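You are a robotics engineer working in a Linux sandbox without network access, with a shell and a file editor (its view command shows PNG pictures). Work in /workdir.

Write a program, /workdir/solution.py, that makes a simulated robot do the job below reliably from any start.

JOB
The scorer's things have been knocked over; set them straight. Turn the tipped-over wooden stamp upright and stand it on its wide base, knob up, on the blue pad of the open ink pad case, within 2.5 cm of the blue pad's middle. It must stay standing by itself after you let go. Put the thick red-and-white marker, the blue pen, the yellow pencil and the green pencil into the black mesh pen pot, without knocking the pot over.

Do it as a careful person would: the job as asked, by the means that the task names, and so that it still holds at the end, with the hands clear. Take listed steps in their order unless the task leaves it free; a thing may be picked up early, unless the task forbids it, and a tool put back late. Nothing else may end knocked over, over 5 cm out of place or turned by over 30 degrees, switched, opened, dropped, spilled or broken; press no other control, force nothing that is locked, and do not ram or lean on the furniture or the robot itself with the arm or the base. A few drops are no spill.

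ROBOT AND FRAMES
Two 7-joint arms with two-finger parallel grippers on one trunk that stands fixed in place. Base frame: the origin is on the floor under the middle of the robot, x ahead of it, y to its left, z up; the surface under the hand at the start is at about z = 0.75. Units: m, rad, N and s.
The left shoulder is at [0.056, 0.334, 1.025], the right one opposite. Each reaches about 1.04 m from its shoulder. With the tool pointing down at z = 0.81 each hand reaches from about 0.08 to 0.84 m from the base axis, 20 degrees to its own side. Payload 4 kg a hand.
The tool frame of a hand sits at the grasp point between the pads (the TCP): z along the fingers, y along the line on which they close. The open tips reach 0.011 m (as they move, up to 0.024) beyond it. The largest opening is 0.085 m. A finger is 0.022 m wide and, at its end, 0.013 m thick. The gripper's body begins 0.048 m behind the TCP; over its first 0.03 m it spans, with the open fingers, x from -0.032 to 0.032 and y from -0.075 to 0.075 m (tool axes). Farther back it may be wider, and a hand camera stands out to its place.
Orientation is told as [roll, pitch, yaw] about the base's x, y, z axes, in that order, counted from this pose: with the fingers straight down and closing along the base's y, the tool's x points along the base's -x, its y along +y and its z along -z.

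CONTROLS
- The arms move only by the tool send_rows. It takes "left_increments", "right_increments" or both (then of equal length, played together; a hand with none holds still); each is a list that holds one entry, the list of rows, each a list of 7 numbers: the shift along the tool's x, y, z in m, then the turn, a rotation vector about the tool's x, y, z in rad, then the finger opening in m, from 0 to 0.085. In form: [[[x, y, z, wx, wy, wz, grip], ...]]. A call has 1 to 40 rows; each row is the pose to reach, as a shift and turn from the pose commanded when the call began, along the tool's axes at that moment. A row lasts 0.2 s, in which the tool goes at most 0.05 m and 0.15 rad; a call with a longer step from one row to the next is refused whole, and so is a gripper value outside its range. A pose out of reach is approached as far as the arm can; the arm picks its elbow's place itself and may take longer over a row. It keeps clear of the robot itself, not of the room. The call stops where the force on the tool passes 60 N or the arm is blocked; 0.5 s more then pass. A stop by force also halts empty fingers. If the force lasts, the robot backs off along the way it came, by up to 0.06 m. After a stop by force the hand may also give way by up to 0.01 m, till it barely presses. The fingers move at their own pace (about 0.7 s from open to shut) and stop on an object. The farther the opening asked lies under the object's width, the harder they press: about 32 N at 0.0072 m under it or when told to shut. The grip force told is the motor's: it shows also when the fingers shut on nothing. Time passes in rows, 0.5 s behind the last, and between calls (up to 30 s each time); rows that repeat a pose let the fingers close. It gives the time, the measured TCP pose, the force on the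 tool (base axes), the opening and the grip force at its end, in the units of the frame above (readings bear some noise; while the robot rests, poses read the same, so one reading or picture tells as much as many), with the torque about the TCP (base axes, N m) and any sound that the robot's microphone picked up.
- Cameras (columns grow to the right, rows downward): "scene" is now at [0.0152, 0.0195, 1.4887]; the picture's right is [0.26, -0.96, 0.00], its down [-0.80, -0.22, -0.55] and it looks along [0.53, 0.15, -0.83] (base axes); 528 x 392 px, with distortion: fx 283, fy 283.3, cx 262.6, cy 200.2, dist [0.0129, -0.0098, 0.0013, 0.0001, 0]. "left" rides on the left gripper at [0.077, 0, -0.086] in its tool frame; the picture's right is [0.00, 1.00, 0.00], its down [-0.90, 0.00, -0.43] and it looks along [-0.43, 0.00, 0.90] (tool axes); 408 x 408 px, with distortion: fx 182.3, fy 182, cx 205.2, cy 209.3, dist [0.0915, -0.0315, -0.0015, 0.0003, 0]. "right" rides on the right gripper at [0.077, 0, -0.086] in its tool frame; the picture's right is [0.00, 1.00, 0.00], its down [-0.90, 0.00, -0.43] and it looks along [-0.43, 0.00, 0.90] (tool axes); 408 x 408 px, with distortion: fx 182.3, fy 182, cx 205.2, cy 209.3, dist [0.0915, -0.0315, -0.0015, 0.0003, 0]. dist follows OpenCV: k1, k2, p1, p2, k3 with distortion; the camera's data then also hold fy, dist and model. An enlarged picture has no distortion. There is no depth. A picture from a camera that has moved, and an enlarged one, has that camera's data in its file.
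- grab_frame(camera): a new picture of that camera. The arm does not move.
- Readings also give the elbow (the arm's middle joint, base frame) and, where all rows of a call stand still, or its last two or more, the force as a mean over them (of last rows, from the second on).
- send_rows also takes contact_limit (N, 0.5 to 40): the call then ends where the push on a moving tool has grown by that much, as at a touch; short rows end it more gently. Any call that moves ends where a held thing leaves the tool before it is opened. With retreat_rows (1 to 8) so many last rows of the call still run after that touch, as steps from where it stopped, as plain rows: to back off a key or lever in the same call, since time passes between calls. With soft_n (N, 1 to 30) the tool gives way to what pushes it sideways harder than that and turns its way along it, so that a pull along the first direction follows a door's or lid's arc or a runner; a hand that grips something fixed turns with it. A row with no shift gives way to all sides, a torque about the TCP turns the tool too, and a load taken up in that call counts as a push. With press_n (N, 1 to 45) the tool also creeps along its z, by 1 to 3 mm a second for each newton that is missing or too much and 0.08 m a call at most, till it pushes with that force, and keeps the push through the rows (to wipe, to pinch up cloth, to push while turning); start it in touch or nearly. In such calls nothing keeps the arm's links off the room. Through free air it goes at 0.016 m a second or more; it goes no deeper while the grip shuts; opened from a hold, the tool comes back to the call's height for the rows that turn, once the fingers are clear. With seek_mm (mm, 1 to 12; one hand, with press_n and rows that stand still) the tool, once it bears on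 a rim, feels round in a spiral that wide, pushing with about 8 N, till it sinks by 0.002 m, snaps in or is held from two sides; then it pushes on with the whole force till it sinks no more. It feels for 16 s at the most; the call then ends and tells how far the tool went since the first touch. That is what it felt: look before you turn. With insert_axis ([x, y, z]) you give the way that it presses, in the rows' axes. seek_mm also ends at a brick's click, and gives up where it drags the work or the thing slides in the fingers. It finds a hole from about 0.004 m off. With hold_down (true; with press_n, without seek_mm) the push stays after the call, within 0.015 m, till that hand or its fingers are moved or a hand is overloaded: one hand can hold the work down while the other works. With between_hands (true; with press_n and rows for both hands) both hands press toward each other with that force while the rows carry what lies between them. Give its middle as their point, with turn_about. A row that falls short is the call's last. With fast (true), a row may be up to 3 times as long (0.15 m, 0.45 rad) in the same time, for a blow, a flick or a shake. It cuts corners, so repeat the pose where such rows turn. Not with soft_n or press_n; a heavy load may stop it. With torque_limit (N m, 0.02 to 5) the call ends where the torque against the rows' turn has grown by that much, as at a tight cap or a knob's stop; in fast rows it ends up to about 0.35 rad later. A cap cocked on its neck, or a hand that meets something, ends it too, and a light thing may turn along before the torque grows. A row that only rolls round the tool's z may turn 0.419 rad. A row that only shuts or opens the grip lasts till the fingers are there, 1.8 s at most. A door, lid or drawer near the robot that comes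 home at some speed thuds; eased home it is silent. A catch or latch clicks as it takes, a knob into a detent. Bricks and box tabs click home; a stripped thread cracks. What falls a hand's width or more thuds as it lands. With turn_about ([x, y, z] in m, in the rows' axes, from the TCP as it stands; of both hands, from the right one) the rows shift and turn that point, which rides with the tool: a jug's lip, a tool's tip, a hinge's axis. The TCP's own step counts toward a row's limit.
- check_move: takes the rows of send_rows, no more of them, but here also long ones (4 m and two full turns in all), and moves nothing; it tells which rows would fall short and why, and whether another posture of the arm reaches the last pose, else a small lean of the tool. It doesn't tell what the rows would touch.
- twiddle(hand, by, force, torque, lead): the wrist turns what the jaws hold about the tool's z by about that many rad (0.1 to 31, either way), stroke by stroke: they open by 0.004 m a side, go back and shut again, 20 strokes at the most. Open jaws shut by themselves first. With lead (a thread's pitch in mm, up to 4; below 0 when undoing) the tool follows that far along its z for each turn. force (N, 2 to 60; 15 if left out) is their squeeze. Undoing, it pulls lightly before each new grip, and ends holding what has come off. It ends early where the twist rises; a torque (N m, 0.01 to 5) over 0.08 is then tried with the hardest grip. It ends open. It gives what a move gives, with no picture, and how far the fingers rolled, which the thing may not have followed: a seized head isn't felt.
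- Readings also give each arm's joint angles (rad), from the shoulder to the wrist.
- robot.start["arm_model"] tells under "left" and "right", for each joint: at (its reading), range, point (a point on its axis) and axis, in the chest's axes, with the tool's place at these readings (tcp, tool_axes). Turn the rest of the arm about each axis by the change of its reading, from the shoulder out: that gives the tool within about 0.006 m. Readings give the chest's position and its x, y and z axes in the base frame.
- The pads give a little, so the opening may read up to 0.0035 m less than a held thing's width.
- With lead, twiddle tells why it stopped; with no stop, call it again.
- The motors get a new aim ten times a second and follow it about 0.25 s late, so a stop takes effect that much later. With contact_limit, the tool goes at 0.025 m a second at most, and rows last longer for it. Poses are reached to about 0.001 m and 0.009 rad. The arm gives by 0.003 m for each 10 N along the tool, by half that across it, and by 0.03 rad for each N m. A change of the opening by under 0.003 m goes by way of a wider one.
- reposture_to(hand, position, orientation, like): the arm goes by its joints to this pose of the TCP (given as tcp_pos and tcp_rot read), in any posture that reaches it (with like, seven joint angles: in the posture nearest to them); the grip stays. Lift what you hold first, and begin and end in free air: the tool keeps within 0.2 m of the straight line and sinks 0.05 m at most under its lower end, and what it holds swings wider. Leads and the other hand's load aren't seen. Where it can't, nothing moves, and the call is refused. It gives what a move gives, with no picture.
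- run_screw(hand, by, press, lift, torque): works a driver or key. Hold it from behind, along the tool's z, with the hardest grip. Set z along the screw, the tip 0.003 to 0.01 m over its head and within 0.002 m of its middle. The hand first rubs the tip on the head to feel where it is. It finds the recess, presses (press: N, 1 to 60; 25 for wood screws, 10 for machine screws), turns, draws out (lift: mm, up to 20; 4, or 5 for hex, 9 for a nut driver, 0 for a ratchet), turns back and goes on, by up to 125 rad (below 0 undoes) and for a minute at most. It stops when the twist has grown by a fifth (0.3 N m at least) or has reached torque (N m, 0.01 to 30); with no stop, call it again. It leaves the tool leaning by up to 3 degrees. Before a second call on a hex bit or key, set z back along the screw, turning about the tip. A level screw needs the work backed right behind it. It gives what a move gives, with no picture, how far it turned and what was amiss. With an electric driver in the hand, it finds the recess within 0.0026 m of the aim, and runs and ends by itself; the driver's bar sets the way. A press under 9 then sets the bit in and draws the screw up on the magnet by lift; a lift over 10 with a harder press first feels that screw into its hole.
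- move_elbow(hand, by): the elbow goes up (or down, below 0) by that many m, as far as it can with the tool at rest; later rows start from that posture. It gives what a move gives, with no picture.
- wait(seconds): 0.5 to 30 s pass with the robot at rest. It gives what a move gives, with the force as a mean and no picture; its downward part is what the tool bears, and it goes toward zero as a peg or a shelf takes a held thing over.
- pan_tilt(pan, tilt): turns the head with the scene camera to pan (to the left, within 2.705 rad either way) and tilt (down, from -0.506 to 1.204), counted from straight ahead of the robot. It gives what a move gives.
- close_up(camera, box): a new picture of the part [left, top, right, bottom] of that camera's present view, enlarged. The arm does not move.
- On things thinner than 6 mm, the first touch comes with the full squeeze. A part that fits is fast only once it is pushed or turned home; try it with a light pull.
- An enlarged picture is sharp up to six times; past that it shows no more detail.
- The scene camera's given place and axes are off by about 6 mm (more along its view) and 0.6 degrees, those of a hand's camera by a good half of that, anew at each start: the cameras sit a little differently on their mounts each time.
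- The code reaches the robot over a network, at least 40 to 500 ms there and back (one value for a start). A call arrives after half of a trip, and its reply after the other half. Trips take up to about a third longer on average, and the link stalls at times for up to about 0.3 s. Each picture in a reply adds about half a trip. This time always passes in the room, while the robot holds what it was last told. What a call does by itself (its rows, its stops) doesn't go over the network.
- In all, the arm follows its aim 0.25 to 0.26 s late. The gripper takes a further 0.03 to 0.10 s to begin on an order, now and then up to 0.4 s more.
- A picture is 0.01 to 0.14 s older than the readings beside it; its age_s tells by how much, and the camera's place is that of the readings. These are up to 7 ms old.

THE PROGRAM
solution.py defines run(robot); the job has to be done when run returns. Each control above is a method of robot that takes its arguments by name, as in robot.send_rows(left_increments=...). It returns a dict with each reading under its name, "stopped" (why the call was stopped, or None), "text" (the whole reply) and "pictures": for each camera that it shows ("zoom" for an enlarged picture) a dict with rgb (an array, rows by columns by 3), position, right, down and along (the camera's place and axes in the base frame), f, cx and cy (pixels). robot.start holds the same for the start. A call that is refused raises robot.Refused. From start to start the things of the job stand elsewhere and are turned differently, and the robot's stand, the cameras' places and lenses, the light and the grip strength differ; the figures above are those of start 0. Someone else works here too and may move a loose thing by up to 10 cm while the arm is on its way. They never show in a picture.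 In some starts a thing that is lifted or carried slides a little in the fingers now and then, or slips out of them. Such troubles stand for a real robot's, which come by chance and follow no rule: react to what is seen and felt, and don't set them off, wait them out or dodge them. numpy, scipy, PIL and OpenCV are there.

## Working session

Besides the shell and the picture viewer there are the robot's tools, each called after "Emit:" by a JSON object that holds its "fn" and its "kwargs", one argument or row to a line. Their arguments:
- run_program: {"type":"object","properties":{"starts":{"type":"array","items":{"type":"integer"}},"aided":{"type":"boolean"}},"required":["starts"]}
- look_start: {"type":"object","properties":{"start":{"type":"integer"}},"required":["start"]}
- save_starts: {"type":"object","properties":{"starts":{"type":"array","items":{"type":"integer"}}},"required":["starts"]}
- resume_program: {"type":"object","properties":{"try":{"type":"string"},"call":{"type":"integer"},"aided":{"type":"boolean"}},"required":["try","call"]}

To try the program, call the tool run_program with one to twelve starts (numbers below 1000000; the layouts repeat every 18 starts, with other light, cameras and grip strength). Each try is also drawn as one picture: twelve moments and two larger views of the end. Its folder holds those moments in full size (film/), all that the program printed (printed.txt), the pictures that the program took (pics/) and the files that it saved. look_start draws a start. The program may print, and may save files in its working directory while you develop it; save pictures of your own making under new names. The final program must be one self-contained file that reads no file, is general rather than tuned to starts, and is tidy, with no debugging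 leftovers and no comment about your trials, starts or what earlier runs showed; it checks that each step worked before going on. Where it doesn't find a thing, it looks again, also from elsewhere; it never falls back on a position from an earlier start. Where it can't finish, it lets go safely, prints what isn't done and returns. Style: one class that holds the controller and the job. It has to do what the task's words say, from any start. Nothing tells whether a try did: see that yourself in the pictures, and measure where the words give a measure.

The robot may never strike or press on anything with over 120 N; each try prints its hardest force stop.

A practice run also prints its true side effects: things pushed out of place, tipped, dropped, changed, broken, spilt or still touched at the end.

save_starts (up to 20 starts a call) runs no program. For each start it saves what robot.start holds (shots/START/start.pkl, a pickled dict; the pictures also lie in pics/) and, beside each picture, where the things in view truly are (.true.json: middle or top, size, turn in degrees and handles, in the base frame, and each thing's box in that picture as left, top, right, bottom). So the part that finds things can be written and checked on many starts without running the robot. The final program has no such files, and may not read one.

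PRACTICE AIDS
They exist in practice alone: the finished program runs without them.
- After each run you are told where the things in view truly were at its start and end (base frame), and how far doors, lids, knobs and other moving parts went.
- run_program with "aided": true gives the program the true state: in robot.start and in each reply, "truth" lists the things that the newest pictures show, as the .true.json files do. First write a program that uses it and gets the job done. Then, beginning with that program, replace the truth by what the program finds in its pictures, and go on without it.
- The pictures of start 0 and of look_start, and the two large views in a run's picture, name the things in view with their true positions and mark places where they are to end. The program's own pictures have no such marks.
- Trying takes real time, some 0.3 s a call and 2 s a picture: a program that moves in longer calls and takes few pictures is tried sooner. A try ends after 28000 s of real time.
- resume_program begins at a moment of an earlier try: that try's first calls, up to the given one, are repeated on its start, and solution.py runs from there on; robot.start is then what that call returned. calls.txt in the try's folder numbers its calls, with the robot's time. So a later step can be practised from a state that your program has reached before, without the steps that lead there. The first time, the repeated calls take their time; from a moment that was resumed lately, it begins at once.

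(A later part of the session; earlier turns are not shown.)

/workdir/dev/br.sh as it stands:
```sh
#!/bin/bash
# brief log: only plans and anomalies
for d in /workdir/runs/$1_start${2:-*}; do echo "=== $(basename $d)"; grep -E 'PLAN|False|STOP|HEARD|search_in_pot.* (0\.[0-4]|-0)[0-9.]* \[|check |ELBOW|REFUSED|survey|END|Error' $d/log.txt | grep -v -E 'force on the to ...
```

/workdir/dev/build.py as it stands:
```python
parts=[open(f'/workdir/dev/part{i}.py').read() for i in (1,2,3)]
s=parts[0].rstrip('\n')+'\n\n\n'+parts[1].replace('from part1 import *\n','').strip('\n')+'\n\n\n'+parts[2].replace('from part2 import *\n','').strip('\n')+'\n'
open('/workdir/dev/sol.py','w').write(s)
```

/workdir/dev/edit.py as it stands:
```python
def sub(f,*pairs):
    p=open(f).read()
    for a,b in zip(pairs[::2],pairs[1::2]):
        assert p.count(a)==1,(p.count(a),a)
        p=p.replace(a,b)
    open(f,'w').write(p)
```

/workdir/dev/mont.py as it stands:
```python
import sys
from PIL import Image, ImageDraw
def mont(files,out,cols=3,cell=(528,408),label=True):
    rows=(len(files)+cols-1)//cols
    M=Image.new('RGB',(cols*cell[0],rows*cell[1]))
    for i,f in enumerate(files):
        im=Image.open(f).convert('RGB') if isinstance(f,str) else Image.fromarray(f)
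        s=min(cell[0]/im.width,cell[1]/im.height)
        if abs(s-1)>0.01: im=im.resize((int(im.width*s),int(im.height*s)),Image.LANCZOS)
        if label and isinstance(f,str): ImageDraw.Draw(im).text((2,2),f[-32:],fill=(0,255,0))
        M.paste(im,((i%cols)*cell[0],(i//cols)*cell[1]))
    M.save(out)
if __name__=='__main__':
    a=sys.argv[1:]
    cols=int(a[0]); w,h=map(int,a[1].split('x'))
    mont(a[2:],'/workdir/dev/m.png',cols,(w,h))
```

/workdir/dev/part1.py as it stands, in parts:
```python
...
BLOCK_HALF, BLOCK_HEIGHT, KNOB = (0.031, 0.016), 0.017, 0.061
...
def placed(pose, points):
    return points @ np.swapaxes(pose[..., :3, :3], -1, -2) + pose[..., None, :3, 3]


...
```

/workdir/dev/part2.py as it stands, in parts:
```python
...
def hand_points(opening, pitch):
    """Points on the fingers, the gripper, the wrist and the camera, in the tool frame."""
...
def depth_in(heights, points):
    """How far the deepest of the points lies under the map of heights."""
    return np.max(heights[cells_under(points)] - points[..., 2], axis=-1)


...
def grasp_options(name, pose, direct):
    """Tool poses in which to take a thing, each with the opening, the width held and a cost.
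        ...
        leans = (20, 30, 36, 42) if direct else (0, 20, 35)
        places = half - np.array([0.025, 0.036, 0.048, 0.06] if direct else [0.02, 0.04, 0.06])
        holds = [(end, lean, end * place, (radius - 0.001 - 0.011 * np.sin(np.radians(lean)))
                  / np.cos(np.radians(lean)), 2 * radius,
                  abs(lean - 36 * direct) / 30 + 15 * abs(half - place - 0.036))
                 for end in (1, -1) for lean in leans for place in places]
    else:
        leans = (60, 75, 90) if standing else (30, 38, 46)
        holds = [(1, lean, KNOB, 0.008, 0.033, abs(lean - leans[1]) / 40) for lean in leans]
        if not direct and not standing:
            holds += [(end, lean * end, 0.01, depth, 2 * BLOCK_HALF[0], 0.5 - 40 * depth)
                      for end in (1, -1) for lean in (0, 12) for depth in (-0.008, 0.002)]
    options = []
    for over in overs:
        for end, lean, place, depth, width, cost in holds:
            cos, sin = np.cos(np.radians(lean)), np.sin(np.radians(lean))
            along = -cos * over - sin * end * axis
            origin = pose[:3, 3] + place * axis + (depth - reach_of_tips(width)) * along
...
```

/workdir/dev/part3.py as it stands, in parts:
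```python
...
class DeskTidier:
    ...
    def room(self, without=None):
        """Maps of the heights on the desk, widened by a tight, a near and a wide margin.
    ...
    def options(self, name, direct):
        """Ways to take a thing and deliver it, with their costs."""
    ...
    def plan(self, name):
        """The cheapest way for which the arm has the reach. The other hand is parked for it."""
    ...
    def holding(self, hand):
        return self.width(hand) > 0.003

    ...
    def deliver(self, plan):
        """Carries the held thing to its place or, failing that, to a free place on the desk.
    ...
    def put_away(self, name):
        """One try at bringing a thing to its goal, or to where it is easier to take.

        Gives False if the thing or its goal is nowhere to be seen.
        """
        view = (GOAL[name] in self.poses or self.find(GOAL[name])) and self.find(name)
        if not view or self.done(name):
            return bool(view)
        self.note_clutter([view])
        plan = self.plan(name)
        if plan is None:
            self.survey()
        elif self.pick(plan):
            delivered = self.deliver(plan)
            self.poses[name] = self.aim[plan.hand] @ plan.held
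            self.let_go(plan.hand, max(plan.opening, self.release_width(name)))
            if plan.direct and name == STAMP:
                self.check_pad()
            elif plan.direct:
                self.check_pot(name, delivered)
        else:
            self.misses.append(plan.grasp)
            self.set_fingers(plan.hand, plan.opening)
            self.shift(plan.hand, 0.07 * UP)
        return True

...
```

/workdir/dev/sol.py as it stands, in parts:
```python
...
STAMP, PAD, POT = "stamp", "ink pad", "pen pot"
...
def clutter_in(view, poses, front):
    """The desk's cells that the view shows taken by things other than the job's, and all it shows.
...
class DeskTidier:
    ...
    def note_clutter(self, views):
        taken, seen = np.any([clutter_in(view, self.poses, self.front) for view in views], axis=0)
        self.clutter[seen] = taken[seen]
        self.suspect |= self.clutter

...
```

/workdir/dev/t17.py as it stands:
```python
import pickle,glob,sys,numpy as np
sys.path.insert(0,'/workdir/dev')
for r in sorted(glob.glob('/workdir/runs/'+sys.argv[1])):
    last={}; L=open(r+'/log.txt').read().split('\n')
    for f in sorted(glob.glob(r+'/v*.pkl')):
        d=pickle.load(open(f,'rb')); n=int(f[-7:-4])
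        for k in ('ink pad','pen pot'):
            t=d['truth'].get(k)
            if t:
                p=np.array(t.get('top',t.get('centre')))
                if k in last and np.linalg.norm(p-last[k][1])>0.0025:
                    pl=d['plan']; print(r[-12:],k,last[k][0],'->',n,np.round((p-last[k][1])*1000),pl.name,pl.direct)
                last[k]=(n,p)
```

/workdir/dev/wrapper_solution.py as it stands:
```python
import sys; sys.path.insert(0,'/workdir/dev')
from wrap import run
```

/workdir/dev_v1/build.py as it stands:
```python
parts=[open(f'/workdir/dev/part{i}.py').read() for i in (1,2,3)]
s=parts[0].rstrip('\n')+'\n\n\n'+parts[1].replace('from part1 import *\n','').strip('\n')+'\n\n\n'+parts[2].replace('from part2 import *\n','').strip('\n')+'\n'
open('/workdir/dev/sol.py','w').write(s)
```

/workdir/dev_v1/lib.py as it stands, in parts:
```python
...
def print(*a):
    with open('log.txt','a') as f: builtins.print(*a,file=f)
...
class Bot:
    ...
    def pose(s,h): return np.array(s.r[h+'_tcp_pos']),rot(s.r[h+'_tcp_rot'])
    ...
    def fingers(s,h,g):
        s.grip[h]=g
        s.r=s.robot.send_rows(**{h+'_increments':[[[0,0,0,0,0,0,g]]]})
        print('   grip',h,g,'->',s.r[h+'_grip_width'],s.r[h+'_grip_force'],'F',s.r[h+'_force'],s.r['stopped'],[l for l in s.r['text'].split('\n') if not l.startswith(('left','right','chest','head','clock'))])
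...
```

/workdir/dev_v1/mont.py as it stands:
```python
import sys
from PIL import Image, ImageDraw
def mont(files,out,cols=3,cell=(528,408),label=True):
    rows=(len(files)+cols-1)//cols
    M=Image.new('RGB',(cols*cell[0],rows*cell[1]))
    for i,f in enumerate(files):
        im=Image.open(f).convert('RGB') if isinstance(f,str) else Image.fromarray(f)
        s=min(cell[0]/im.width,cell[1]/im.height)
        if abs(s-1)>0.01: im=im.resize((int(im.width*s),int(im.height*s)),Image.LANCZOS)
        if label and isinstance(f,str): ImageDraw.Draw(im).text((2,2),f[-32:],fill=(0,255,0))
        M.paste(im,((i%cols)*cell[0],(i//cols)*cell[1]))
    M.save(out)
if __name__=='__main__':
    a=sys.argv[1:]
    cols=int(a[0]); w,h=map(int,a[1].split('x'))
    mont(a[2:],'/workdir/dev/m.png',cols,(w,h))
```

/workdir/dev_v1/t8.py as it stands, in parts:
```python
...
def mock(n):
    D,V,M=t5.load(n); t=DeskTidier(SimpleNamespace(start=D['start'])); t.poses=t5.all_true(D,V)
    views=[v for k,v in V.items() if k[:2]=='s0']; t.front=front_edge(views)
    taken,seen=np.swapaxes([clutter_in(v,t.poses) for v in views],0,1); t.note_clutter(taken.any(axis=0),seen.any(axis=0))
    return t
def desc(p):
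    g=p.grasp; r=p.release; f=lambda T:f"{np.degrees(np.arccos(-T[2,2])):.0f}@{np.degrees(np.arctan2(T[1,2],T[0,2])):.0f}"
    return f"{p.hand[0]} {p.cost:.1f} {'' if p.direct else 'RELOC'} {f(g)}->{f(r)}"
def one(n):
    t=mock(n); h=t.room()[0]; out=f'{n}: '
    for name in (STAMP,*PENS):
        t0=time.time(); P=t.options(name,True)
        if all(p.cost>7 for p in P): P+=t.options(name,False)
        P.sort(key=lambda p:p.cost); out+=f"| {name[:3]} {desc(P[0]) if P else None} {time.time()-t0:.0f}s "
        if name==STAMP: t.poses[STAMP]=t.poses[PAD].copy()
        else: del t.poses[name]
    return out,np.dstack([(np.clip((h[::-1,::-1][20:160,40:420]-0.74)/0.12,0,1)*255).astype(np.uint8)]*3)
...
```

```bash
cd /workdir; python3 - <<'EOF'
s=open('dev/t8.py').read()
s=s.replace("    taken,seen=np.swapaxes([clutter_in(v,t.poses) for v in views],0,1); t.note_clutter(taken.any(axis=0),seen.any(axis=0))\n","    t.note_clutter(views)\n")
s=s.replace("{f(g)}->{f(r)}\"","{f(g)}->{f(r)} z{r[2,3]-0.75:.3f}\"").replace(" {time.time()-t0:.0f}s "," ")
open('dev/t8.py','w').write(s)
EOF
time python3 dev/t8.py > /tmp/new.txt; cp dev/sol.py /tmp/sol_new.py; cp dev/sol_v3.py dev/sol.py; python3 dev/t8.py > /tmp/old.txt; cp /tmp/sol_new.py dev/sol.py; paste -d'\n' /tmp/old.txt /tmp/new.txt
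```

```text
0: | sta l 6.7 RELOC 1@-81->1@-175 z0.033 | mar l 1.5  36@9->45@-76 z0.126 | blu l 1.0  36@80->48@-67 z0.136 | yel r 4.2  20@15->67@118 z0.158 | gre r 0.9  36@115->43@-57 z0.167 
0: | sta l 7.0 RELOC 1@-81->1@-175 z0.043 | mar l 1.8  36@9->49@-65 z0.135 | blu l 1.1  36@80->48@-67 z0.136 | yel r 4.2  20@15->67@118 z0.158 | gre r 0.9  36@115->43@-57 z0.167 
2: | sta l 1.6  24@119->60@-49 z0.085 | mar l 1.3  36@-50->57@-118 z0.123 | blu l 3.6  20@10->69@-104 z0.125 | yel r 1.2  36@34->55@123 z0.160 | gre r 1.2  30@84->51@-39 z0.161 
2: | sta l 1.7  24@119->60@-49 z0.085 | mar l 1.7  36@130->51@-67 z0.136 | blu l 3.7  20@10->60@-94 z0.129 | yel r 1.2  36@34->55@123 z0.160 | gre r 1.3  30@84->51@-39 z0.161 
109: | sta l 6.4 RELOC 1@-70->1@-116 z0.033 | mar r 1.1  36@67->47@-59 z0.126 | blu l 1.1  36@-46->51@-91 z0.132 | yel l 1.0  42@-13->53@-91 z0.163 | gre r 0.8  36@89->43@-80 z0.166 
109: | sta l 6.9 RELOC 1@-70->1@-159 z0.043 | mar r 1.5  36@67->53@-40 z0.135 | blu l 1.1  36@-46->56@-95 z0.133 | yel l 1.1  42@-13->53@-91 z0.163 | gre r 0.8  36@89->43@-80 z0.166 
111: | sta l 6.9 RELOC 11@112->11@52 z0.032 | mar l 1.1  36@135->54@-57 z0.124 | blu l 7.1  20@-58->60@27 z0.128 | yel r 0.9  36@-57->48@87 z0.164 | gre r 0.8  36@107->39@-30 z0.166 
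111: | sta l 8.3 RELOC 1@-68->1@-142 z0.033 | mar l 1.6  36@-45->58@-80 z0.134 | blu l 7.2  20@-58->62@28 z0.129 | yel r 0.9  36@-57->48@87 z0.164 | gre r 0.8  36@107->39@-30 z0.166 
113: | sta l 6.4 RELOC 1@-70->1@-140 z0.033 | mar l 1.3  36@-60->56@-97 z0.124 | blu l 1.8  20@7->69@-92 z0.125 | yel r 0.9  36@99->46@-47 z0.166 | gre r 2.3  20@-14->62@101 z0.147 
113: | sta l 6.4 RELOC 1@-70->1@-140 z0.033 | mar l 1.7  36@-60->52@-88 z0.136 | blu l 1.8  20@7->69@-98 z0.127 | yel r 1.0  36@99->46@-47 z0.166 | gre r 2.3  20@-14->62@101 z0.147 
114: | sta l 0.7  29@110->60@-96 z0.085 | mar l 1.2  36@79->51@-109 z0.125 | blu r 1.3  36@36->44@-90 z0.135 | yel r 0.7  36@-69->43@110 z0.164 | gre l 1.1  36@-95->42@16 z0.167 
114: | sta l 1.2  29@110->60@-96 z0.085 | mar l 1.6  36@79->51@-77 z0.135 | blu r 1.3  36@36->44@-90 z0.135 | yel r 0.7  36@-69->43@110 z0.164 | gre l 1.1  36@-95->42@16 z0.167 
115: | sta l 1.1  18@99->60@38 z0.085 | mar l 1.3  36@-56->57@-118 z0.123 | blu l 1.4  36@58->60@-95 z0.131 | yel r 2.6  20@-100->63@75 z0.146 | gre r 0.9  36@-127->45@76 z0.166 
115: | sta l 6.2 RELOC 0@99->0@83 z0.034 | mar l 1.8  36@-56->45@-106 z0.137 | blu l 1.4  36@58->51@-76 z0.135 | yel r 2.6  20@-100->58@69 z0.147 | gre r 0.9  36@-127->46@70 z0.167 
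117: | sta r 0.4  37@110->52@-71 z0.085 | mar l 1.6  36@-38->56@-92 z0.124 | blu l 3.7  20@-5->61@-101 z0.128 | yel r 1.3  36@-88->42@94 z0.167 | gre r 1.2  30@119->60@-64 z0.160 
117: | sta r 0.4  37@110->52@-71 z0.085 | mar l 2.0  36@-38->57@-79 z0.134 | blu l 3.7  20@-5->60@-94 z0.129 | yel r 1.3  36@-88->42@94 z0.167 | gre r 1.2  30@119->60@-64 z0.160 
118: | sta r 0.5  37@110->52@-106 z0.085 | mar l 1.7  36@-80->52@-128 z0.125 | blu l 1.5  36@-47->53@-120 z0.134 | yel r 1.7  30@85->52@-63 z0.151 | gre r 13.5  20@176->68@77 z0.153 
118: | sta r 0.5  37@110->52@-106 z0.085 | mar l 2.3  36@-80->48@-125 z0.136 | blu l 1.6  36@-47->53@-120 z0.134 | yel r 1.7  30@85->52@-63 z0.151 | gre r 13.6  20@176->68@77 z0.153 
119: | sta l 0.3  15@-90->15@-99 z0.090 | mar l 6.1  36@175->57@-64 z0.123 | blu l 1.1  36@-32->58@-69 z0.132 | yel r 1.7  20@-99->58@72 z0.169 | gre r 0.7  36@-58->46@83 z0.165 
119: | sta l 0.4  15@-90->15@-99 z0.090 | mar l 6.6  36@175->51@-73 z0.135 | blu l 1.1  36@-32->58@-69 z0.132 | yel r 1.8  20@-99->58@72 z0.169 | gre r 0.7  36@-58->46@83 z0.165 
121: | sta r 2.1  37@110->52@96 z0.085 | mar l 1.3  36@106->56@-80 z0.124 | blu l 1.0  36@67->50@-76 z0.135 | yel l 1.3  36@-89->51@-29 z0.163 | gre r 1.0  36@94->44@-89 z0.167 
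121: | sta r 2.1  37@110->52@96 z0.085 | mar l 1.8  36@106->56@-78 z0.135 | blu l 1.0  36@67->50@-76 z0.135 | yel l 1.3  36@-89->51@-29 z0.163 | gre r 1.0  36@94->44@-89 z0.167 
123: | sta l 24.1 RELOC 6@143->6@66 z0.043 | mar l 1.1  36@-66->55@-90 z0.124 | blu l 4.2  20@27->67@-95 z0.127 | yel r 3.4  20@5->66@96 z0.133 | gre r 0.8  36@-93->41@92 z0.166 
123: | sta l 24.3 RELOC 6@-37->6@-114 z0.043 | mar l 1.6  36@-66->58@-93 z0.133 | blu l 4.2  20@27->61@-89 z0.129 | yel r 3.4  20@5->66@96 z0.133 | gre r 0.8  36@-93->41@92 z0.166 
124: | sta l 6.2 RELOC 1@-70->1@-77 z0.033 | mar l 1.1  36@-36->59@-89 z0.123 | blu l 1.0  36@87->55@-68 z0.134 | yel r 1.1  30@109->47@-57 z0.151 | gre r 0.8  36@130->43@-43 z0.167 
124: | sta l 6.2 RELOC 1@-70->1@-77 z0.033 | mar l 1.6  36@-36->55@-91 z0.135 | blu l 1.0  36@87->55@-68 z0.134 | yel r 1.2  30@109->47@-57 z0.151 | gre r 0.8  36@130->43@-43 z0.167 
125: | sta l 24.1 RELOC 11@145->11@8 z0.042 | mar r 1.2  36@109->47@-56 z0.126 | blu l 3.6  30@44->52@-92 z0.122 | yel r 0.7  36@74->42@-86 z0.165 | gre r 1.2  36@118->43@-41 z0.166 
125: | sta l 24.1 RELOC 11@145->11@-102 z0.042 | mar r 1.7  36@109->47@-57 z0.136 | blu l 3.7  30@44->70@-92 z0.126 | yel r 0.7  36@74->42@-86 z0.165 | gre r 1.2  36@118->43@-41 z0.166 
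real	3m6.612s
user	4m52.993s
sys	0m21.152s
```

```bash
cd /workdir; cat > dev/t18.py <<'EOF'
import sys; sys.path.insert(0,'dev')
from t8 import *
for n in (115,114,111):
    t=mock(n); room=t.room(without=STAMP); pose=t.poses[STAMP]
    print(n,'stamp',np.round(pose[:3,3],3),np.round(pose[:3,2],2),'pad',np.round(t.poses[PAD][:3,3],3))
    for g,o,w,c in grasp_options(STAMP,pose,False):
        d=[[round(float(depth_in(h,placed(g,hand_points(x,0.01))))*1000) for h in room] for x in (o,w)]
        print('  tilt %.0f'%np.degrees(np.arccos(-g[2,2])),round(o,3),w,round(c,2),d)
    P=t.options(STAMP,True); P.sort(key=lambda p:p.cost); print([desc(p) for p in P[:4]])
EOF
python3 dev/t18.py
```

```text
115 stamp [0.588 0.142 0.764] [ 0.15 -0.97  0.21] pad [0.645 0.036 0.766]
  tilt 18 0.055 0.033 0.2 [[-2, -2, -2], [1, 1, 1]]
  tilt 18 0.045 0.033 0.8 [[0, 0, 0], [1, 1, 1]]
  tilt 26 0.055 0.033 0.0 [[-1, -1, -1], [2, 2, 2]]
  tilt 26 0.045 0.033 0.6 [[1, 1, 1], [2, 2, 2]]
  tilt 34 0.055 0.033 0.2 [[0, 0, 0], [3, 3, 3]]
  tilt 34 0.045 0.033 0.8 [[2, 2, 2], [3, 3, 3]]
  tilt 12 0.084 0.062 0.82 [[-28, -28, 32], [-26, 3, 38]]
  tilt 12 0.074 0.062 1.42 [[-28, -16, 35], [-26, 3, 38]]
  tilt 12 0.084 0.062 0.42 [[-19, -19, 41], [-16, 5, 48]]
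  tilt 12 0.074 0.062 1.02 [[-19, -15, 45], [-16, 5, 48]]
  tilt 0 0.084 0.062 0.82 [[-35, -35, 29], [-28, -28, 36]]
  tilt 0 0.074 0.062 1.42 [[-31, -31, 33], [-28, -28, 36]]
  tilt 0 0.084 0.062 0.42 [[-25, -25, 39], [-18, -18, 46]]
  tilt 0 0.074 0.062 1.02 [[-21, -21, 43], [-18, -18, 46]]
  tilt 12 0.084 0.062 0.82 [[-28, -28, 32], [-26, 3, 38]]
  tilt 12 0.074 0.062 1.42 [[-28, -16, 35], [-26, 3, 38]]
  tilt 12 0.084 0.062 0.42 [[-19, -19, 41], [-16, 5, 48]]
  tilt 12 0.074 0.062 1.02 [[-19, -15, 45], [-16, 5, 48]]
  tilt 0 0.084 0.062 0.82 [[-35, -35, 29], [-28, -28, 36]]
  tilt 0 0.074 0.062 1.42 [[-31, -31, 33], [-28, -28, 36]]
  tilt 0 0.084 0.062 0.42 [[-25, -25, 39], [-18, -18, 46]]
  tilt 0 0.074 0.062 1.02 [[-21, -21, 43], [-18, -18, 46]]
['l 9.0  18@99->60@38 z0.085', 'r 9.5  18@99->60@55 z0.085', 'r 9.5  18@99->60@55 z0.085', 'l 9.6  18@99->60@15 z0.085']
114 stamp [0.537 0.197 0.765] [ 0.34 -0.94  0.02] pad [0.605 0.075 0.766]
  tilt 29 0.055 0.033 0.2 [[-11, -11, 10], [-8, 1, 13]]
  tilt 29 0.045 0.033 0.8 [[-9, -8, 12], [-8, 1, 13]]
  tilt 37 0.055 0.033 0.0 [[-10, -7, 11], [-7, 3, 14]]
  tilt 37 0.045 0.033 0.6 [[-9, -5, 12], [-7, 3, 14]]
  tilt 45 0.055 0.033 0.2 [[-9, -4, 12], [-5, 5, 14]]
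  tilt 45 0.045 0.033 0.8 [[-8, -3, 13], [-5, 5, 14]]
  tilt 1 0.084 0.062 0.82 [[-34, -34, 30], [-27, -27, 37]]
  tilt 1 0.074 0.062 1.42 [[-31, -31, 33], [-27, -27, 37]]
  tilt 1 0.084 0.062 0.42 [[-24, -24, 40], [-17, -17, 47]]
  tilt 1 0.074 0.062 1.02 [[-21, -21, 43], [-17, -17, 47]]
  tilt 11 0.084 0.062 0.82 [[-32, -32, 28], [-25, -25, 35]]
  tilt 11 0.074 0.062 1.42 [[-29, -29, 32], [-25, -25, 35]]
  tilt 11 0.084 0.062 0.42 [[-22, -22, 38], [-15, -15, 45]]
  tilt 11 0.074 0.062 1.02 [[-19, -19, 42], [-15, -15, 45]]
  tilt 1 0.084 0.062 0.82 [[-34, -34, 30], [-27, -27, 37]]
  tilt 1 0.074 0.062 1.42 [[-31, -31, 33], [-27, -27, 37]]
  tilt 1 0.084 0.062 0.42 [[-24, -24, 40], [-17, -17, 47]]
  tilt 1 0.074 0.062 1.02 [[-21, -21, 43], [-17, -17, 47]]
  tilt 11 0.084 0.062 0.82 [[-32, -32, 28], [-25, -25, 35]]
  tilt 11 0.074 0.062 1.42 [[-29, -29, 32], [-25, -25, 35]]
  tilt 11 0.084 0.062 0.42 [[-22, -22, 38], [-15, -15, 45]]
  tilt 11 0.074 0.062 1.02 [[-19, -19, 42], [-15, -15, 45]]
['l 1.2  29@110->60@-96 z0.085', 'r 1.5  29@110->60@84 z0.085', 'l 2.2  29@110->60@67 z0.085', 'r 2.3  29@110->60@61 z0.085']
111 stamp [0.636 0.25  0.765] [ 0.37 -0.93  0.02] pad [0.692 0.112 0.764]
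  tilt 29 0.055 0.033 0.2 [[0, 0, 8], [3, 3, 11]]
  tilt 29 0.045 0.033 0.8 [[2, 2, 10], [3, 3, 11]]
  tilt 37 0.055 0.033 0.0 [[1, 1, 9], [4, 4, 12]]
  tilt 37 0.045 0.033 0.6 [[2, 2, 10], [4, 4, 12]]
  tilt 45 0.055 0.033 0.2 [[2, 2, 10], [4, 4, 12]]
  tilt 45 0.045 0.033 0.8 [[3, 3, 11], [4, 4, 12]]
  tilt 1 0.084 0.062 0.82 [[-34, 0, 30], [-27, 37, 37]]
  tilt 1 0.074 0.062 1.42 [[-31, 33, 33], [-27, 37, 37]]
  tilt 1 0.084 0.062 0.42 [[-24, 10, 40], [-17, 47, 47]]
  tilt 1 0.074 0.062 1.02 [[-21, 43, 43], [-17, 47, 47]]
  tilt 11 0.084 0.062 0.82 [[-32, -32, 30], [-25, 35, 37]]
  tilt 11 0.074 0.062 1.42 [[-29, -29, 34], [-25, 35, 37]]
  tilt 11 0.084 0.062 0.42 [[-22, -22, 40], [-15, 44, 48]]
  tilt 11 0.074 0.062 1.02 [[-19, -19, 44], [-15, 44, 48]]
  tilt 1 0.084 0.062 0.82 [[-34, 0, 30], [-27, 37, 37]]
  tilt 1 0.074 0.062 1.42 [[-31, 33, 33], [-27, 37, 37]]
  tilt 1 0.084 0.062 0.42 [[-24, 10, 40], [-17, 47, 47]]
  tilt 1 0.074 0.062 1.02 [[-21, 43, 43], [-17, 47, 47]]
  tilt 11 0.084 0.062 0.82 [[-32, -32, 30], [-25, 35, 37]]
  tilt 11 0.074 0.062 1.42 [[-29, -29, 34], [-25, 35, 37]]
  tilt 11 0.084 0.062 0.42 [[-22, -22, 40], [-15, 44, 48]]
  tilt 11 0.074 0.062 1.02 [[-19, -19, 44], [-15, 44, 48]]
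['l 31.3  29@112->60@10 z0.083', 'l 31.3  29@112->60@10 z0.083', 'l 31.7  29@112->60@-41 z0.083', 'l 33.4  29@112->60@-13 z0.083']
```

```bash
cd /workdir/dev; python3 - <<'EOF'
from edit import sub
sub('part2.py', '''        holds = [(1, lean, KNOB, 0.008, 0.033, abs(lean - leans[1]) / 40) for lean in leans]
''', '''        holds = [(1, lean, KNOB, depth, 0.033, abs(lean - leans[1]) / 40 + extra)
                 for lean in leans for depth, extra in ((0.008, 0), (0.005, 1.5))]
''')
EOF
cd ..; python3 dev/build.py; cp dev/wrapper_solution.py solution.py; python3 dev/t18.py | grep "^\['"
```

```text
['l 2.7  18@99->60@38 z0.086', 'r 2.8  26@99->52@55 z0.088', 'r 2.8  26@99->52@55 z0.088', 'l 3.2  18@99->60@15 z0.086']
['l 1.2  29@110->60@-96 z0.085', 'r 1.5  29@110->60@84 z0.085', 'l 2.2  29@110->60@67 z0.085', 'r 2.3  29@110->60@61 z0.085']
['l 25.6  29@112->60@10 z0.084', 'l 25.6  29@112->60@10 z0.084', 'l 26.0  29@112->60@-41 z0.084', 'l 27.7  29@112->60@-13 z0.084']
```

Emit:
{"fn": "run_program", "kwargs": {
  "starts": [432,433,434,435,439,438,441,447],
  "aided": true
}}

```text
start 432: the program ran to its end; ended at 369 s after 141 calls; force stops 0; side effects: none; picture: runs/022_start432/film.png
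truly, at the start (base frame, m): rubber stamp middle [0.546, 0.219, 0.766], turned 9.0 degrees; ink pad top [0.499, 0.173, 0.764], turned 100.0 degrees; marker pen middle [0.609, 0.703, 0.759], turned -171.0 degrees; pen pot middle [0.5, -0.107, 0.799], turned 94.0 degrees; pen middle [0.43, 0.348, 0.755], turned 80.0 degrees; pencil middle [0.532, -0.298, 0.754], turned -165.0 degrees; pencil middle [0.401, -0.142, 0.754], turned 115.0 degrees; dial middle [0.535, 0.301, 0.798], turned to 0.0 degrees (shut 0.0, open 355.0); kitchen timer middle [0.535, 0.301, 0.767], turned -91.0 degrees; ink pad middle [0.463, 0.167, 0.758], turned 100.0 degrees; camera shutter middle [0.773, 0.191, 1.225], slid to 0.022 (shut 0.0, open 0.022); disc middle [0.728, 0.274, 0.756], turned -40.0 degrees; read key middle [0.749, -0.094, 0.782], slid to -0.0 (shut 0.0, open 0.002)
truly, at the end (base frame, m): rubber stamp middle [0.499, 0.18, 0.803], turned 110.0 degrees; ink pad top [0.498, 0.173, 0.764], turned 100.0 degrees; marker pen middle [0.49, -0.123, 0.82], turned -116.0 degrees; pen pot middle [0.5, -0.107, 0.799], turned 94.0 degrees; pen middle [0.502, -0.081, 0.823], turned -65.0 degrees; pencil middle [0.485, -0.095, 0.827], turned 172.0 degrees; pencil middle [0.498, -0.093, 0.825], turned -63.0 degrees
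truly, parts that move: dial turns from 0 (shut) to 355 (open) degrees: 0 at the start, 0 to 0 on the way, 0 at the end; camera shutter slides from 0 (shut) to 22 (open) mm: 22 at the start, 22 to 22 on the way, 22 at the end; read key slides from 0 (shut) to 2 (open) mm: -0 at the start, -0 to -0 on the way, -0 at the end; hint key slides from 0 (shut) to 2 (open) mm: -0 at the start, -0 to -0 on the way, -0 at the end; level dial turns from 0 (shut) to 70 (open) degrees: 0 at the start, 0 to 0 on the way, 0 at the end; save key slides from 0 (shut) to 2 (open) mm: -0 at the start, -0 to -0 on the way, -0 at the end; new key slides from 0 (shut) to 2 (open) mm: -0 at the start, -0 to -0 on the way, -0 at the end
All is in its place.

start 433: the program ran to its end; ended at 343 s after 125 calls; force stops 0; side effects: none; picture: runs/022_start433/film.png
truly, at the start (base frame, m): rubber stamp middle [0.6, 0.16, 0.766], turned 20.0 degrees; ink pad top [0.515, 0.127, 0.764], turned -176.0 degrees; marker pen middle [0.495, 0.443, 0.759], turned -113.0 degrees; pen pot middle [0.642, -0.192, 0.799], turned -30.0 degrees; pen middle [0.634, 0.638, 0.755], turned -46.0 degrees; pencil middle [0.648, -0.3, 0.754], turned -13.0 degrees; pencil middle [0.541, -0.355, 0.754], turned 89.0 degrees; dial middle [0.585, 0.251, 0.798], turned to 0.0 degrees (shut 0.0, open 355.0); ink pad middle [0.517, 0.091, 0.758], turned -176.0 degrees; kitchen timer middle [0.585, 0.251, 0.767], turned -91.0 degrees; camera shutter middle [0.823, 0.141, 1.225], slid to 0.022 (shut 0.0, open 0.022)
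truly, at the end (base frame, m): rubber stamp middle [0.513, 0.123, 0.803], turned -177.0 degrees; ink pad top [0.515, 0.127, 0.764], turned -176.0 degrees; marker pen middle [0.635, -0.194, 0.822], turned -141.0 degrees; pen pot middle [0.642, -0.192, 0.799], turned -30.0 degrees; pen middle [0.649, -0.177, 0.815], turned -42.0 degrees; pencil middle [0.63, -0.175, 0.829], turned -31.0 degrees; pencil middle [0.643, -0.218, 0.833], turned 76.0 degrees
truly, parts that move: dial turns from 0 (shut) to 355 (open) degrees: 0 at the start, 0 to 0 on the way, 0 at the end; camera shutter slides from 0 (shut) to 22 (open) mm: 22 at the start, 22 to 22 on the way, 22 at the end; hint key slides from 0 (shut) to 2 (open) mm: -0 at the start, -0 to -0 on the way, -0 at the end; new key slides from 0 (shut) to 2 (open) mm: -0 at the start, -0 to -0 on the way, -0 at the end; save key slides from 0 (shut) to 2 (open) mm: -0 at the start, -0 to -0 on the way, -0 at the end; level dial turns from 0 (shut) to 70 (open) degrees: 0 at the start, 0 to 0 on the way, 0 at the end; read key slides from 0 (shut) to 2 (open) mm: -0 at the start, -0 to -0 on the way, -0 at the end
All is in its place.

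start 434: the program ran to its end; ended at 383 s after 158 calls; force stops 0; side effects: none; picture: runs/022_start434/film.png
truly, at the start (base frame, m): rubber stamp middle [0.6, 0.218, 0.769], turned 29.0 degrees; ink pad top [0.641, 0.123, 0.766], turned 24.0 degrees; marker pen middle [0.54, 0.689, 0.759], turned 130.0 degrees; pen pot middle [0.533, -0.095, 0.799], turned 71.0 degrees; pen middle [0.604, 0.492, 0.755], turned 10.0 degrees; pencil middle [0.622, -0.26, 0.754], turned 34.0 degrees; pencil middle [0.432, -0.18, 0.754], turned -96.0 degrees; dial middle [0.585, 0.3, 0.798], turned to 0.0 degrees (shut 0.0, open 355.0); kitchen timer middle [0.585, 0.3, 0.767], turned -90.0 degrees
truly, at the end (base frame, m): rubber stamp middle [0.641, 0.117, 0.805], turned 38.0 degrees; ink pad top [0.644, 0.118, 0.766], turned 25.0 degrees; marker pen middle [0.546, -0.109, 0.82], turned 144.0 degrees; pen pot middle [0.533, -0.095, 0.799], turned 71.0 degrees; pen middle [0.528, -0.102, 0.813], turned 111.0 degrees; pencil middle [0.537, -0.104, 0.829], turned 93.0 degrees; pencil middle [0.533, -0.07, 0.83], turned 39.0 degrees
truly, parts that move: dial turns from 0 (shut) to 355 (open) degrees: 0 at the start, 0 to 0 on the way, 0 at the end; camera shutter slides from 0 (shut) to 22 (open) mm: 22 at the start, 22 to 22 on the way, 22 at the end; read key slides from 0 (shut) to 2 (open) mm: -0 at the start, -0 to -0 on the way, -0 at the end; hint key slides from 0 (shut) to 2 (open) mm: -0 at the start, -0 to -0 on the way, -0 at the end; new key slides from 0 (shut) to 2 (open) mm: -0 at the start, -0 to -0 on the way, -0 at the end; save key slides from 0 (shut) to 2 (open) mm: -0 at the start, -0 to -0 on the way, -0 at the end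; level dial turns from 0 (shut) to 70 (open) degrees: 0 at the start, 0 to 0 on the way, 0 at the end
All is in its place.

start 435: the program ran to its end; ended at 606 s after 223 calls; force stops 0; side effects: none; picture: runs/022_start435/film.png
truly, at the start (base frame, m): rubber stamp middle [0.651, 0.214, 0.766], turned 22.0 degrees; ink pad top [0.692, 0.112, 0.764], turned 83.0 degrees; marker pen middle [0.518, 0.589, 0.759], turned -45.0 degrees; pen pot middle [0.7, -0.073, 0.799], turned -5.0 degrees; pen middle [0.635, 0.694, 0.755], turned 122.0 degrees; pencil middle [0.627, -0.246, 0.754], turned -57.0 degrees; pencil middle [0.532, -0.115, 0.754], turned -73.0 degrees; dial middle [0.635, 0.301, 0.798], turned to 0.0 degrees (shut 0.0, open 355.0); kitchen timer middle [0.635, 0.301, 0.767], turned -91.0 degrees
truly, at the end (base frame, m): rubber stamp middle [0.689, 0.115, 0.803], turned 83.0 degrees; ink pad top [0.692, 0.112, 0.764], turned 83.0 degrees; marker pen middle [0.697, -0.08, 0.822], turned -79.0 degrees; pen pot middle [0.7, -0.073, 0.799], turned -5.0 degrees; pen middle [0.691, -0.068, 0.814], turned -159.0 degrees; pencil middle [0.707, -0.057, 0.825], turned -80.0 degrees; pencil middle [0.714, -0.053, 0.83], turned 107.0 degrees
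truly, parts that move: dial turns from 0 (shut) to 355 (open) degrees: 0 at the start, 0 to 0 on the way, 0 at the end; camera shutter slides from 0 (shut) to 22 (open) mm: 22 at the start, 22 to 22 on the way, 22 at the end; read key slides from 0 (shut) to 2 (open) mm: -0 at the start, -0 to -0 on the way, -0 at the end; hint key slides from 0 (shut) to 2 (open) mm: -0 at the start, -0 to -0 on the way, -0 at the end; new key slides from 0 (shut) to 2 (open) mm: -0 at the start, -0 to -0 on the way, -0 at the end; save key slides from 0 (shut) to 2 (open) mm: -0 at the start, -0 to -0 on the way, -0 at the end; level dial turns from 0 (shut) to 70 (open) degrees: 0 at the start, 0 to 0 on the way, 0 at the end
All is in its place.

start 439: the program ran to its end; ended at 348 s after 134 calls; force stops 0; side effects: none; picture: runs/022_start439/film.png
truly, at the start (base frame, m): rubber stamp middle [0.594, 0.104, 0.772], turned 9.0 degrees; ink pad top [0.645, 0.036, 0.766], turned 128.0 degrees; marker pen middle [0.597, 0.314, 0.759], turned 124.0 degrees; pen pot middle [0.468, -0.228, 0.799], turned -69.0 degrees; pen middle [0.631, 0.49, 0.755], turned -122.0 degrees; pencil middle [0.676, -0.37, 0.754], turned 80.0 degrees; pencil middle [0.545, -0.401, 0.754], turned 53.0 degrees; ink pad middle [0.617, 0.014, 0.76], turned 128.0 degrees; dial middle [0.585, 0.201, 0.798], turned to 0.0 degrees (shut 0.0, open 355.0)
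truly, at the end (base frame, m): rubber stamp middle [0.642, 0.038, 0.805], turned 124.0 degrees; ink pad top [0.645, 0.036, 0.766], turned 128.0 degrees; marker pen middle [0.464, -0.233, 0.821], turned -105.0 degrees; pen pot middle [0.468, -0.228, 0.799], turned -69.0 degrees; pen middle [0.48, -0.23, 0.814], turned -66.0 degrees; pencil middle [0.485, -0.218, 0.827], turned 170.0 degrees; pencil middle [0.477, -0.241, 0.839], turned 28.0 degrees
truly, parts that move: dial turns from 0 (shut) to 355 (open) degrees: 0 at the start, 0 to 0 on the way, 0 at the end; camera shutter slides from 0 (shut) to 22 (open) mm: 22 at the start, 22 to 22 on the way, 22 at the end; read key slides from 0 (shut) to 2 (open) mm: -0 at the start, -0 to -0 on the way, -0 at the end; hint key slides from 0 (shut) to 2 (open) mm: -0 at the start, -0 to -0 on the way, -0 at the end; new key slides from 0 (shut) to 2 (open) mm: -0 at the start, -0 to -0 on the way, -0 at the end; save key slides from 0 (shut) to 2 (open) mm: -0 at the start, -0 to -0 on the way, -0 at the end; level dial turns from 0 (shut) to 70 (open) degrees: 0 at the start, 0 to 0 on the way, 0 at the end
All is in its place.

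start 438: the program ran to its end; ended at 386 s after 134 calls; force stops 0; side effects: none; picture: runs/022_start438/film.png
truly, at the start (base frame, m): rubber stamp middle [0.55, 0.16, 0.766], turned 20.0 degrees; ink pad top [0.605, 0.075, 0.766], turned 174.0 degrees; marker pen middle [0.522, 0.511, 0.759], turned -101.0 degrees; pen pot middle [0.47, -0.202, 0.799], turned 77.0 degrees; pen middle [0.426, 0.32, 0.755], turned 36.0 degrees; pencil middle [0.593, -0.137, 0.754], turned -69.0 degrees; pencil middle [0.385, -0.193, 0.754], turned 85.0 degrees; dial middle [0.535, 0.251, 0.798], turned to 0.0 degrees (shut 0.0, open 355.0); kitchen timer middle [0.535, 0.251, 0.767], turned -91.0 degrees; camera shutter middle [0.773, 0.141, 1.225], slid to 0.022 (shut 0.0, open 0.022)
truly, at the end (base frame, m): rubber stamp middle [0.612, 0.076, 0.805], turned 168.0 degrees; ink pad top [0.605, 0.075, 0.766], turned 174.0 degrees; marker pen middle [0.472, -0.206, 0.822], turned -53.0 degrees; pen pot middle [0.47, -0.202, 0.799], turned 77.0 degrees; pen middle [0.474, -0.194, 0.813], turned -179.0 degrees; pencil middle [0.465, -0.185, 0.826], turned -104.0 degrees; pencil middle [0.457, -0.179, 0.831], turned 65.0 degrees
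truly, parts that move: dial turns from 0 (shut) to 355 (open) degrees: 0 at the start, 0 to 0 on the way, 0 at the end; camera shutter slides from 0 (shut) to 22 (open) mm: 22 at the start, 22 to 22 on the way, 22 at the end; read key slides from 0 (shut) to 2 (open) mm: -0 at the start, -0 to -0 on the way, -0 at the end; save key slides from 0 (shut) to 2 (open) mm: -0 at the start, -0 to -0 on the way, -0 at the end; level dial turns from 0 (shut) to 70 (open) degrees: 0 at the start, 0 to 0 on the way, 0 at the end; new key slides from 0 (shut) to 2 (open) mm: -0 at the start, -0 to -0 on the way, -0 at the end; hint key slides from 0 (shut) to 2 (open) mm: -0 at the start, -0 to -0 on the way, -0 at the end
All is in its place.

start 441: the program ran to its end; ended at 433 s after 180 calls; force stops 0; side effects: none; picture: runs/022_start441/film.png
truly, at the start (base frame, m): rubber stamp middle [0.6, 0.11, 0.766], turned 20.0 degrees; ink pad top [0.519, -0.048, 0.764], turned -161.0 degrees; marker pen middle [0.572, 0.521, 0.759], turned 142.0 degrees; pen pot middle [0.472, -0.344, 0.799], turned 86.0 degrees; pen middle [0.634, 0.356, 0.755], turned 175.0 degrees; pencil middle [0.661, -0.348, 0.754], turned 92.0 degrees; pencil middle [0.581, -0.363, 0.754], turned 119.0 degrees; dial middle [0.585, 0.201, 0.798], turned to 0.0 degrees (shut 0.0, open 355.0); kitchen timer middle [0.585, 0.201, 0.767], turned -91.0 degrees; ink pad middle [0.531, -0.082, 0.758], turned -161.0 degrees; top brick middle [0.775, 0.114, 0.787], turned -92.0 degrees
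truly, at the end (base frame, m): rubber stamp middle [0.52, -0.049, 0.803], turned 18.0 degrees; ink pad top [0.519, -0.048, 0.764], turned -161.0 degrees; marker pen middle [0.469, -0.349, 0.822], turned 179.0 degrees; pen pot middle [0.472, -0.344, 0.799], turned 86.0 degrees; pen middle [0.482, -0.352, 0.814], turned -99.0 degrees; pencil middle [0.45, -0.324, 0.837], turned 116.0 degrees; pencil middle [0.489, -0.346, 0.826], turned 142.0 degrees
truly, parts that move: dial turns from 0 (shut) to 355 (open) degrees: 0 at the start, 0 to 0 on the way, 0 at the end; read key slides from 0 (shut) to 2 (open) mm: -0 at the start, -0 to -0 on the way, -0 at the end; hint key slides from 0 (shut) to 2 (open) mm: -0 at the start, -0 to -0 on the way, -0 at the end; new key slides from 0 (shut) to 2 (open) mm: -0 at the start, -0 to -0 on the way, -0 at the end; save key slides from 0 (shut) to 2 (open) mm: -0 at the start, -0 to -0 on the way, -0 at the end; level dial turns from 0 (shut) to 70 (open) degrees: 0 at the start, 0 to 0 on the way, 0 at the end; kitchen scale tare button slides from 0 (shut) to 2 (open) mm: -0 at the start, -0 to -0 on the way, -0 at the end
All is in its place.

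start 447: the program ran to its end; ended at 371 s after 142 calls; force stops 0; side effects: none; picture: runs/022_start447/film.png
truly, at the start (base frame, m): rubber stamp middle [0.601, 0.155, 0.769], turned 53.0 degrees; ink pad top [0.595, 0.063, 0.765], turned -37.0 degrees; marker pen middle [0.599, 0.473, 0.759], turned -66.0 degrees; pen pot middle [0.652, -0.224, 0.799], turned 7.0 degrees; pen middle [0.538, 0.66, 0.755], turned -153.0 degrees; pencil middle [0.61, -0.322, 0.754], turned 5.0 degrees; pencil middle [0.439, -0.109, 0.754], turned 87.0 degrees; ink pad middle [0.617, 0.092, 0.76], turned -37.0 degrees; dial middle [0.585, 0.25, 0.798], turned to -0.0 degrees (shut 0.0, open 355.0)
truly, at the end (base frame, m): rubber stamp middle [0.596, 0.062, 0.804], turned 143.0 degrees; ink pad top [0.595, 0.063, 0.765], turned -37.0 degrees; marker pen middle [0.641, -0.212, 0.82], turned -71.0 degrees; pen pot middle [0.652, -0.224, 0.799], turned 7.0 degrees; pen middle [0.651, -0.231, 0.813], turned -139.0 degrees; pencil middle [0.662, -0.206, 0.827], turned -74.0 degrees; pencil middle [0.67, -0.215, 0.828], turned 66.0 degrees
truly, parts that move: dial turns from 0 (shut) to 355 (open) degrees: -0 at the start, -0 to -0 on the way, -0 at the end; camera shutter slides from 0 (shut) to 22 (open) mm: 22 at the start, 22 to 22 on the way, 22 at the end; read key slides from 0 (shut) to 2 (open) mm: -0 at the start, -0 to -0 on the way, -0 at the end; hint key slides from 0 (shut) to 2 (open) mm: -0 at the start, -0 to -0 on the way, -0 at the end; new key slides from 0 (shut) to 2 (open) mm: -0 at the start, -0 to -0 on the way, -0 at the end; save key slides from 0 (shut) to 2 (open) mm: -0 at the start, -0 to -0 on the way, -0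 at the end; level dial turns from 0 (shut) to 70 (open) degrees: 0 at the start, 0 to 0 on the way, 0 at the end
All is in its place.
```

```bash
cd /workdir; python3 dev/t17.py '022*'; dev/br.sh 022 | grep -v -E 'PLAN .* [0-4]\.[0-9] [0-9]|check (right|left)'
```

```text
022_start434 ink pad 15 -> 23 [ 3. -5.  0.] stamp True
=== 022_start432
 10 47.3 PLAN stamp left 6.8 RELOC 0@-81->0@-167
118 308.1 ELBOW right 
119 309.8 ELBOW raised [0.3382, -0.6302, 1.1285] clock: 309.8 left_tcp_pos: [0.3698, 0.6177, 1.0978]
141 368.7 END
=== 022_start433
125 342.7 END
=== 022_start434
 18 62.8 STOP row 8 (left hand): the held thing left the tool
 18 62.8 deliver = False
 78 192.9 STOP row 15 (left hand): the held thing left the tool
 78 192.9 deliver = False
 85 205.1 sip blue pen 0.23  tilt 166 err [-157 -467 66] 
158 382.9 END
=== 022_start435
 10 49.8 PLAN stamp left 6.4 RELOC 0@-68->0@-112
 54 172.3 STOP row 8 (left hand): the held thing left the tool
 54 172.3 deliver = False
 61 185.8 sip marker 0.05  tilt 31 err [ 152 -637 53] 
 72 215.7 STOP row 9 (left hand): the held thing left the tool
 72 215.7 deliver = False
 79 229.2 sip marker 0.04  tilt 30 err [ 133 -591 53] 
107 299.5 PLAN blue pen left 7.5 20@-58->67@32
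127 357.9 sip blue pen 0.46  tilt 35 err [-3 2 1] 
142 398.5 line_up = False
179 489.9 ELBOW right 
180 492.0 ELBOW raised [0.392, -0.5863, 1.0822] clock: 492.0 left_tcp_pos: [0.3725, 0.6193, 1.0983] 
187 507.8 STOP row 9 (right hand): the held thing left the tool
187 507.8 deliver = False
193 518.3 sip green pencil 0.25  tilt 35 err [0 3 0] 
223 605.5 END
=== 022_start438
 37 119.9 pick = False
134 385.8 END
=== 022_start439
 10 44.9 PLAN stamp left 6.6 RELOC 7@-81->7@-156
107 278.0 sip blue pen 0.46  tilt 146 err [ 1 6 -1] 
134 347.6 END
=== 022_start441
 18 68.2 STOP row 8 (right hand): the held thing left the tool
 18 68.2 deliver = False
 22 76.1 spot stamp False 0.00  tilt 82 err [-15 8 84]  0s
 75 188.2 STOP row 9 (left hand): the held thing left the tool
 75 188.2 deliver = False
 82 198.8 sip marker 0.02  tilt 32 err [-115 -816 53] 
180 433.4 END
=== 022_start447
 10 45.8 PLAN stamp left 8.2 RELOC 6@145->6@48
 70 194.1 PLAN blue pen left 5.3 20@28->59@-70
142 370.7 END
```

```bash
cd /workdir/dev; python3 - <<'EOF'
from edit import sub
sub('part3.py', '''            delivered = self.deliver(plan)
''', '''            delivered = self.deliver(plan)
            if not self.holding(plan.hand):
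                print(f"The {name} has slipped out of the fingers.")
''')
EOF
cd ..; python3 dev/build.py; awk 'length>100' dev/sol.py; python3 -m pyflakes dev/sol.py 2>&1 | head; cp dev/sol.py solution.py; cp dev/sol.py dev/sol_v4.py; grep -n -E 'open\(|import |truth|pickle' solution.py
```

```text
python3.13: No module named pyflakes
8:from types import SimpleNamespace
10:import cv2
11:import numpy as np
12:from scipy import ndimage
13:from scipy.spatial import distance
14:from scipy.spatial.transform import Rotation, Slerp
```

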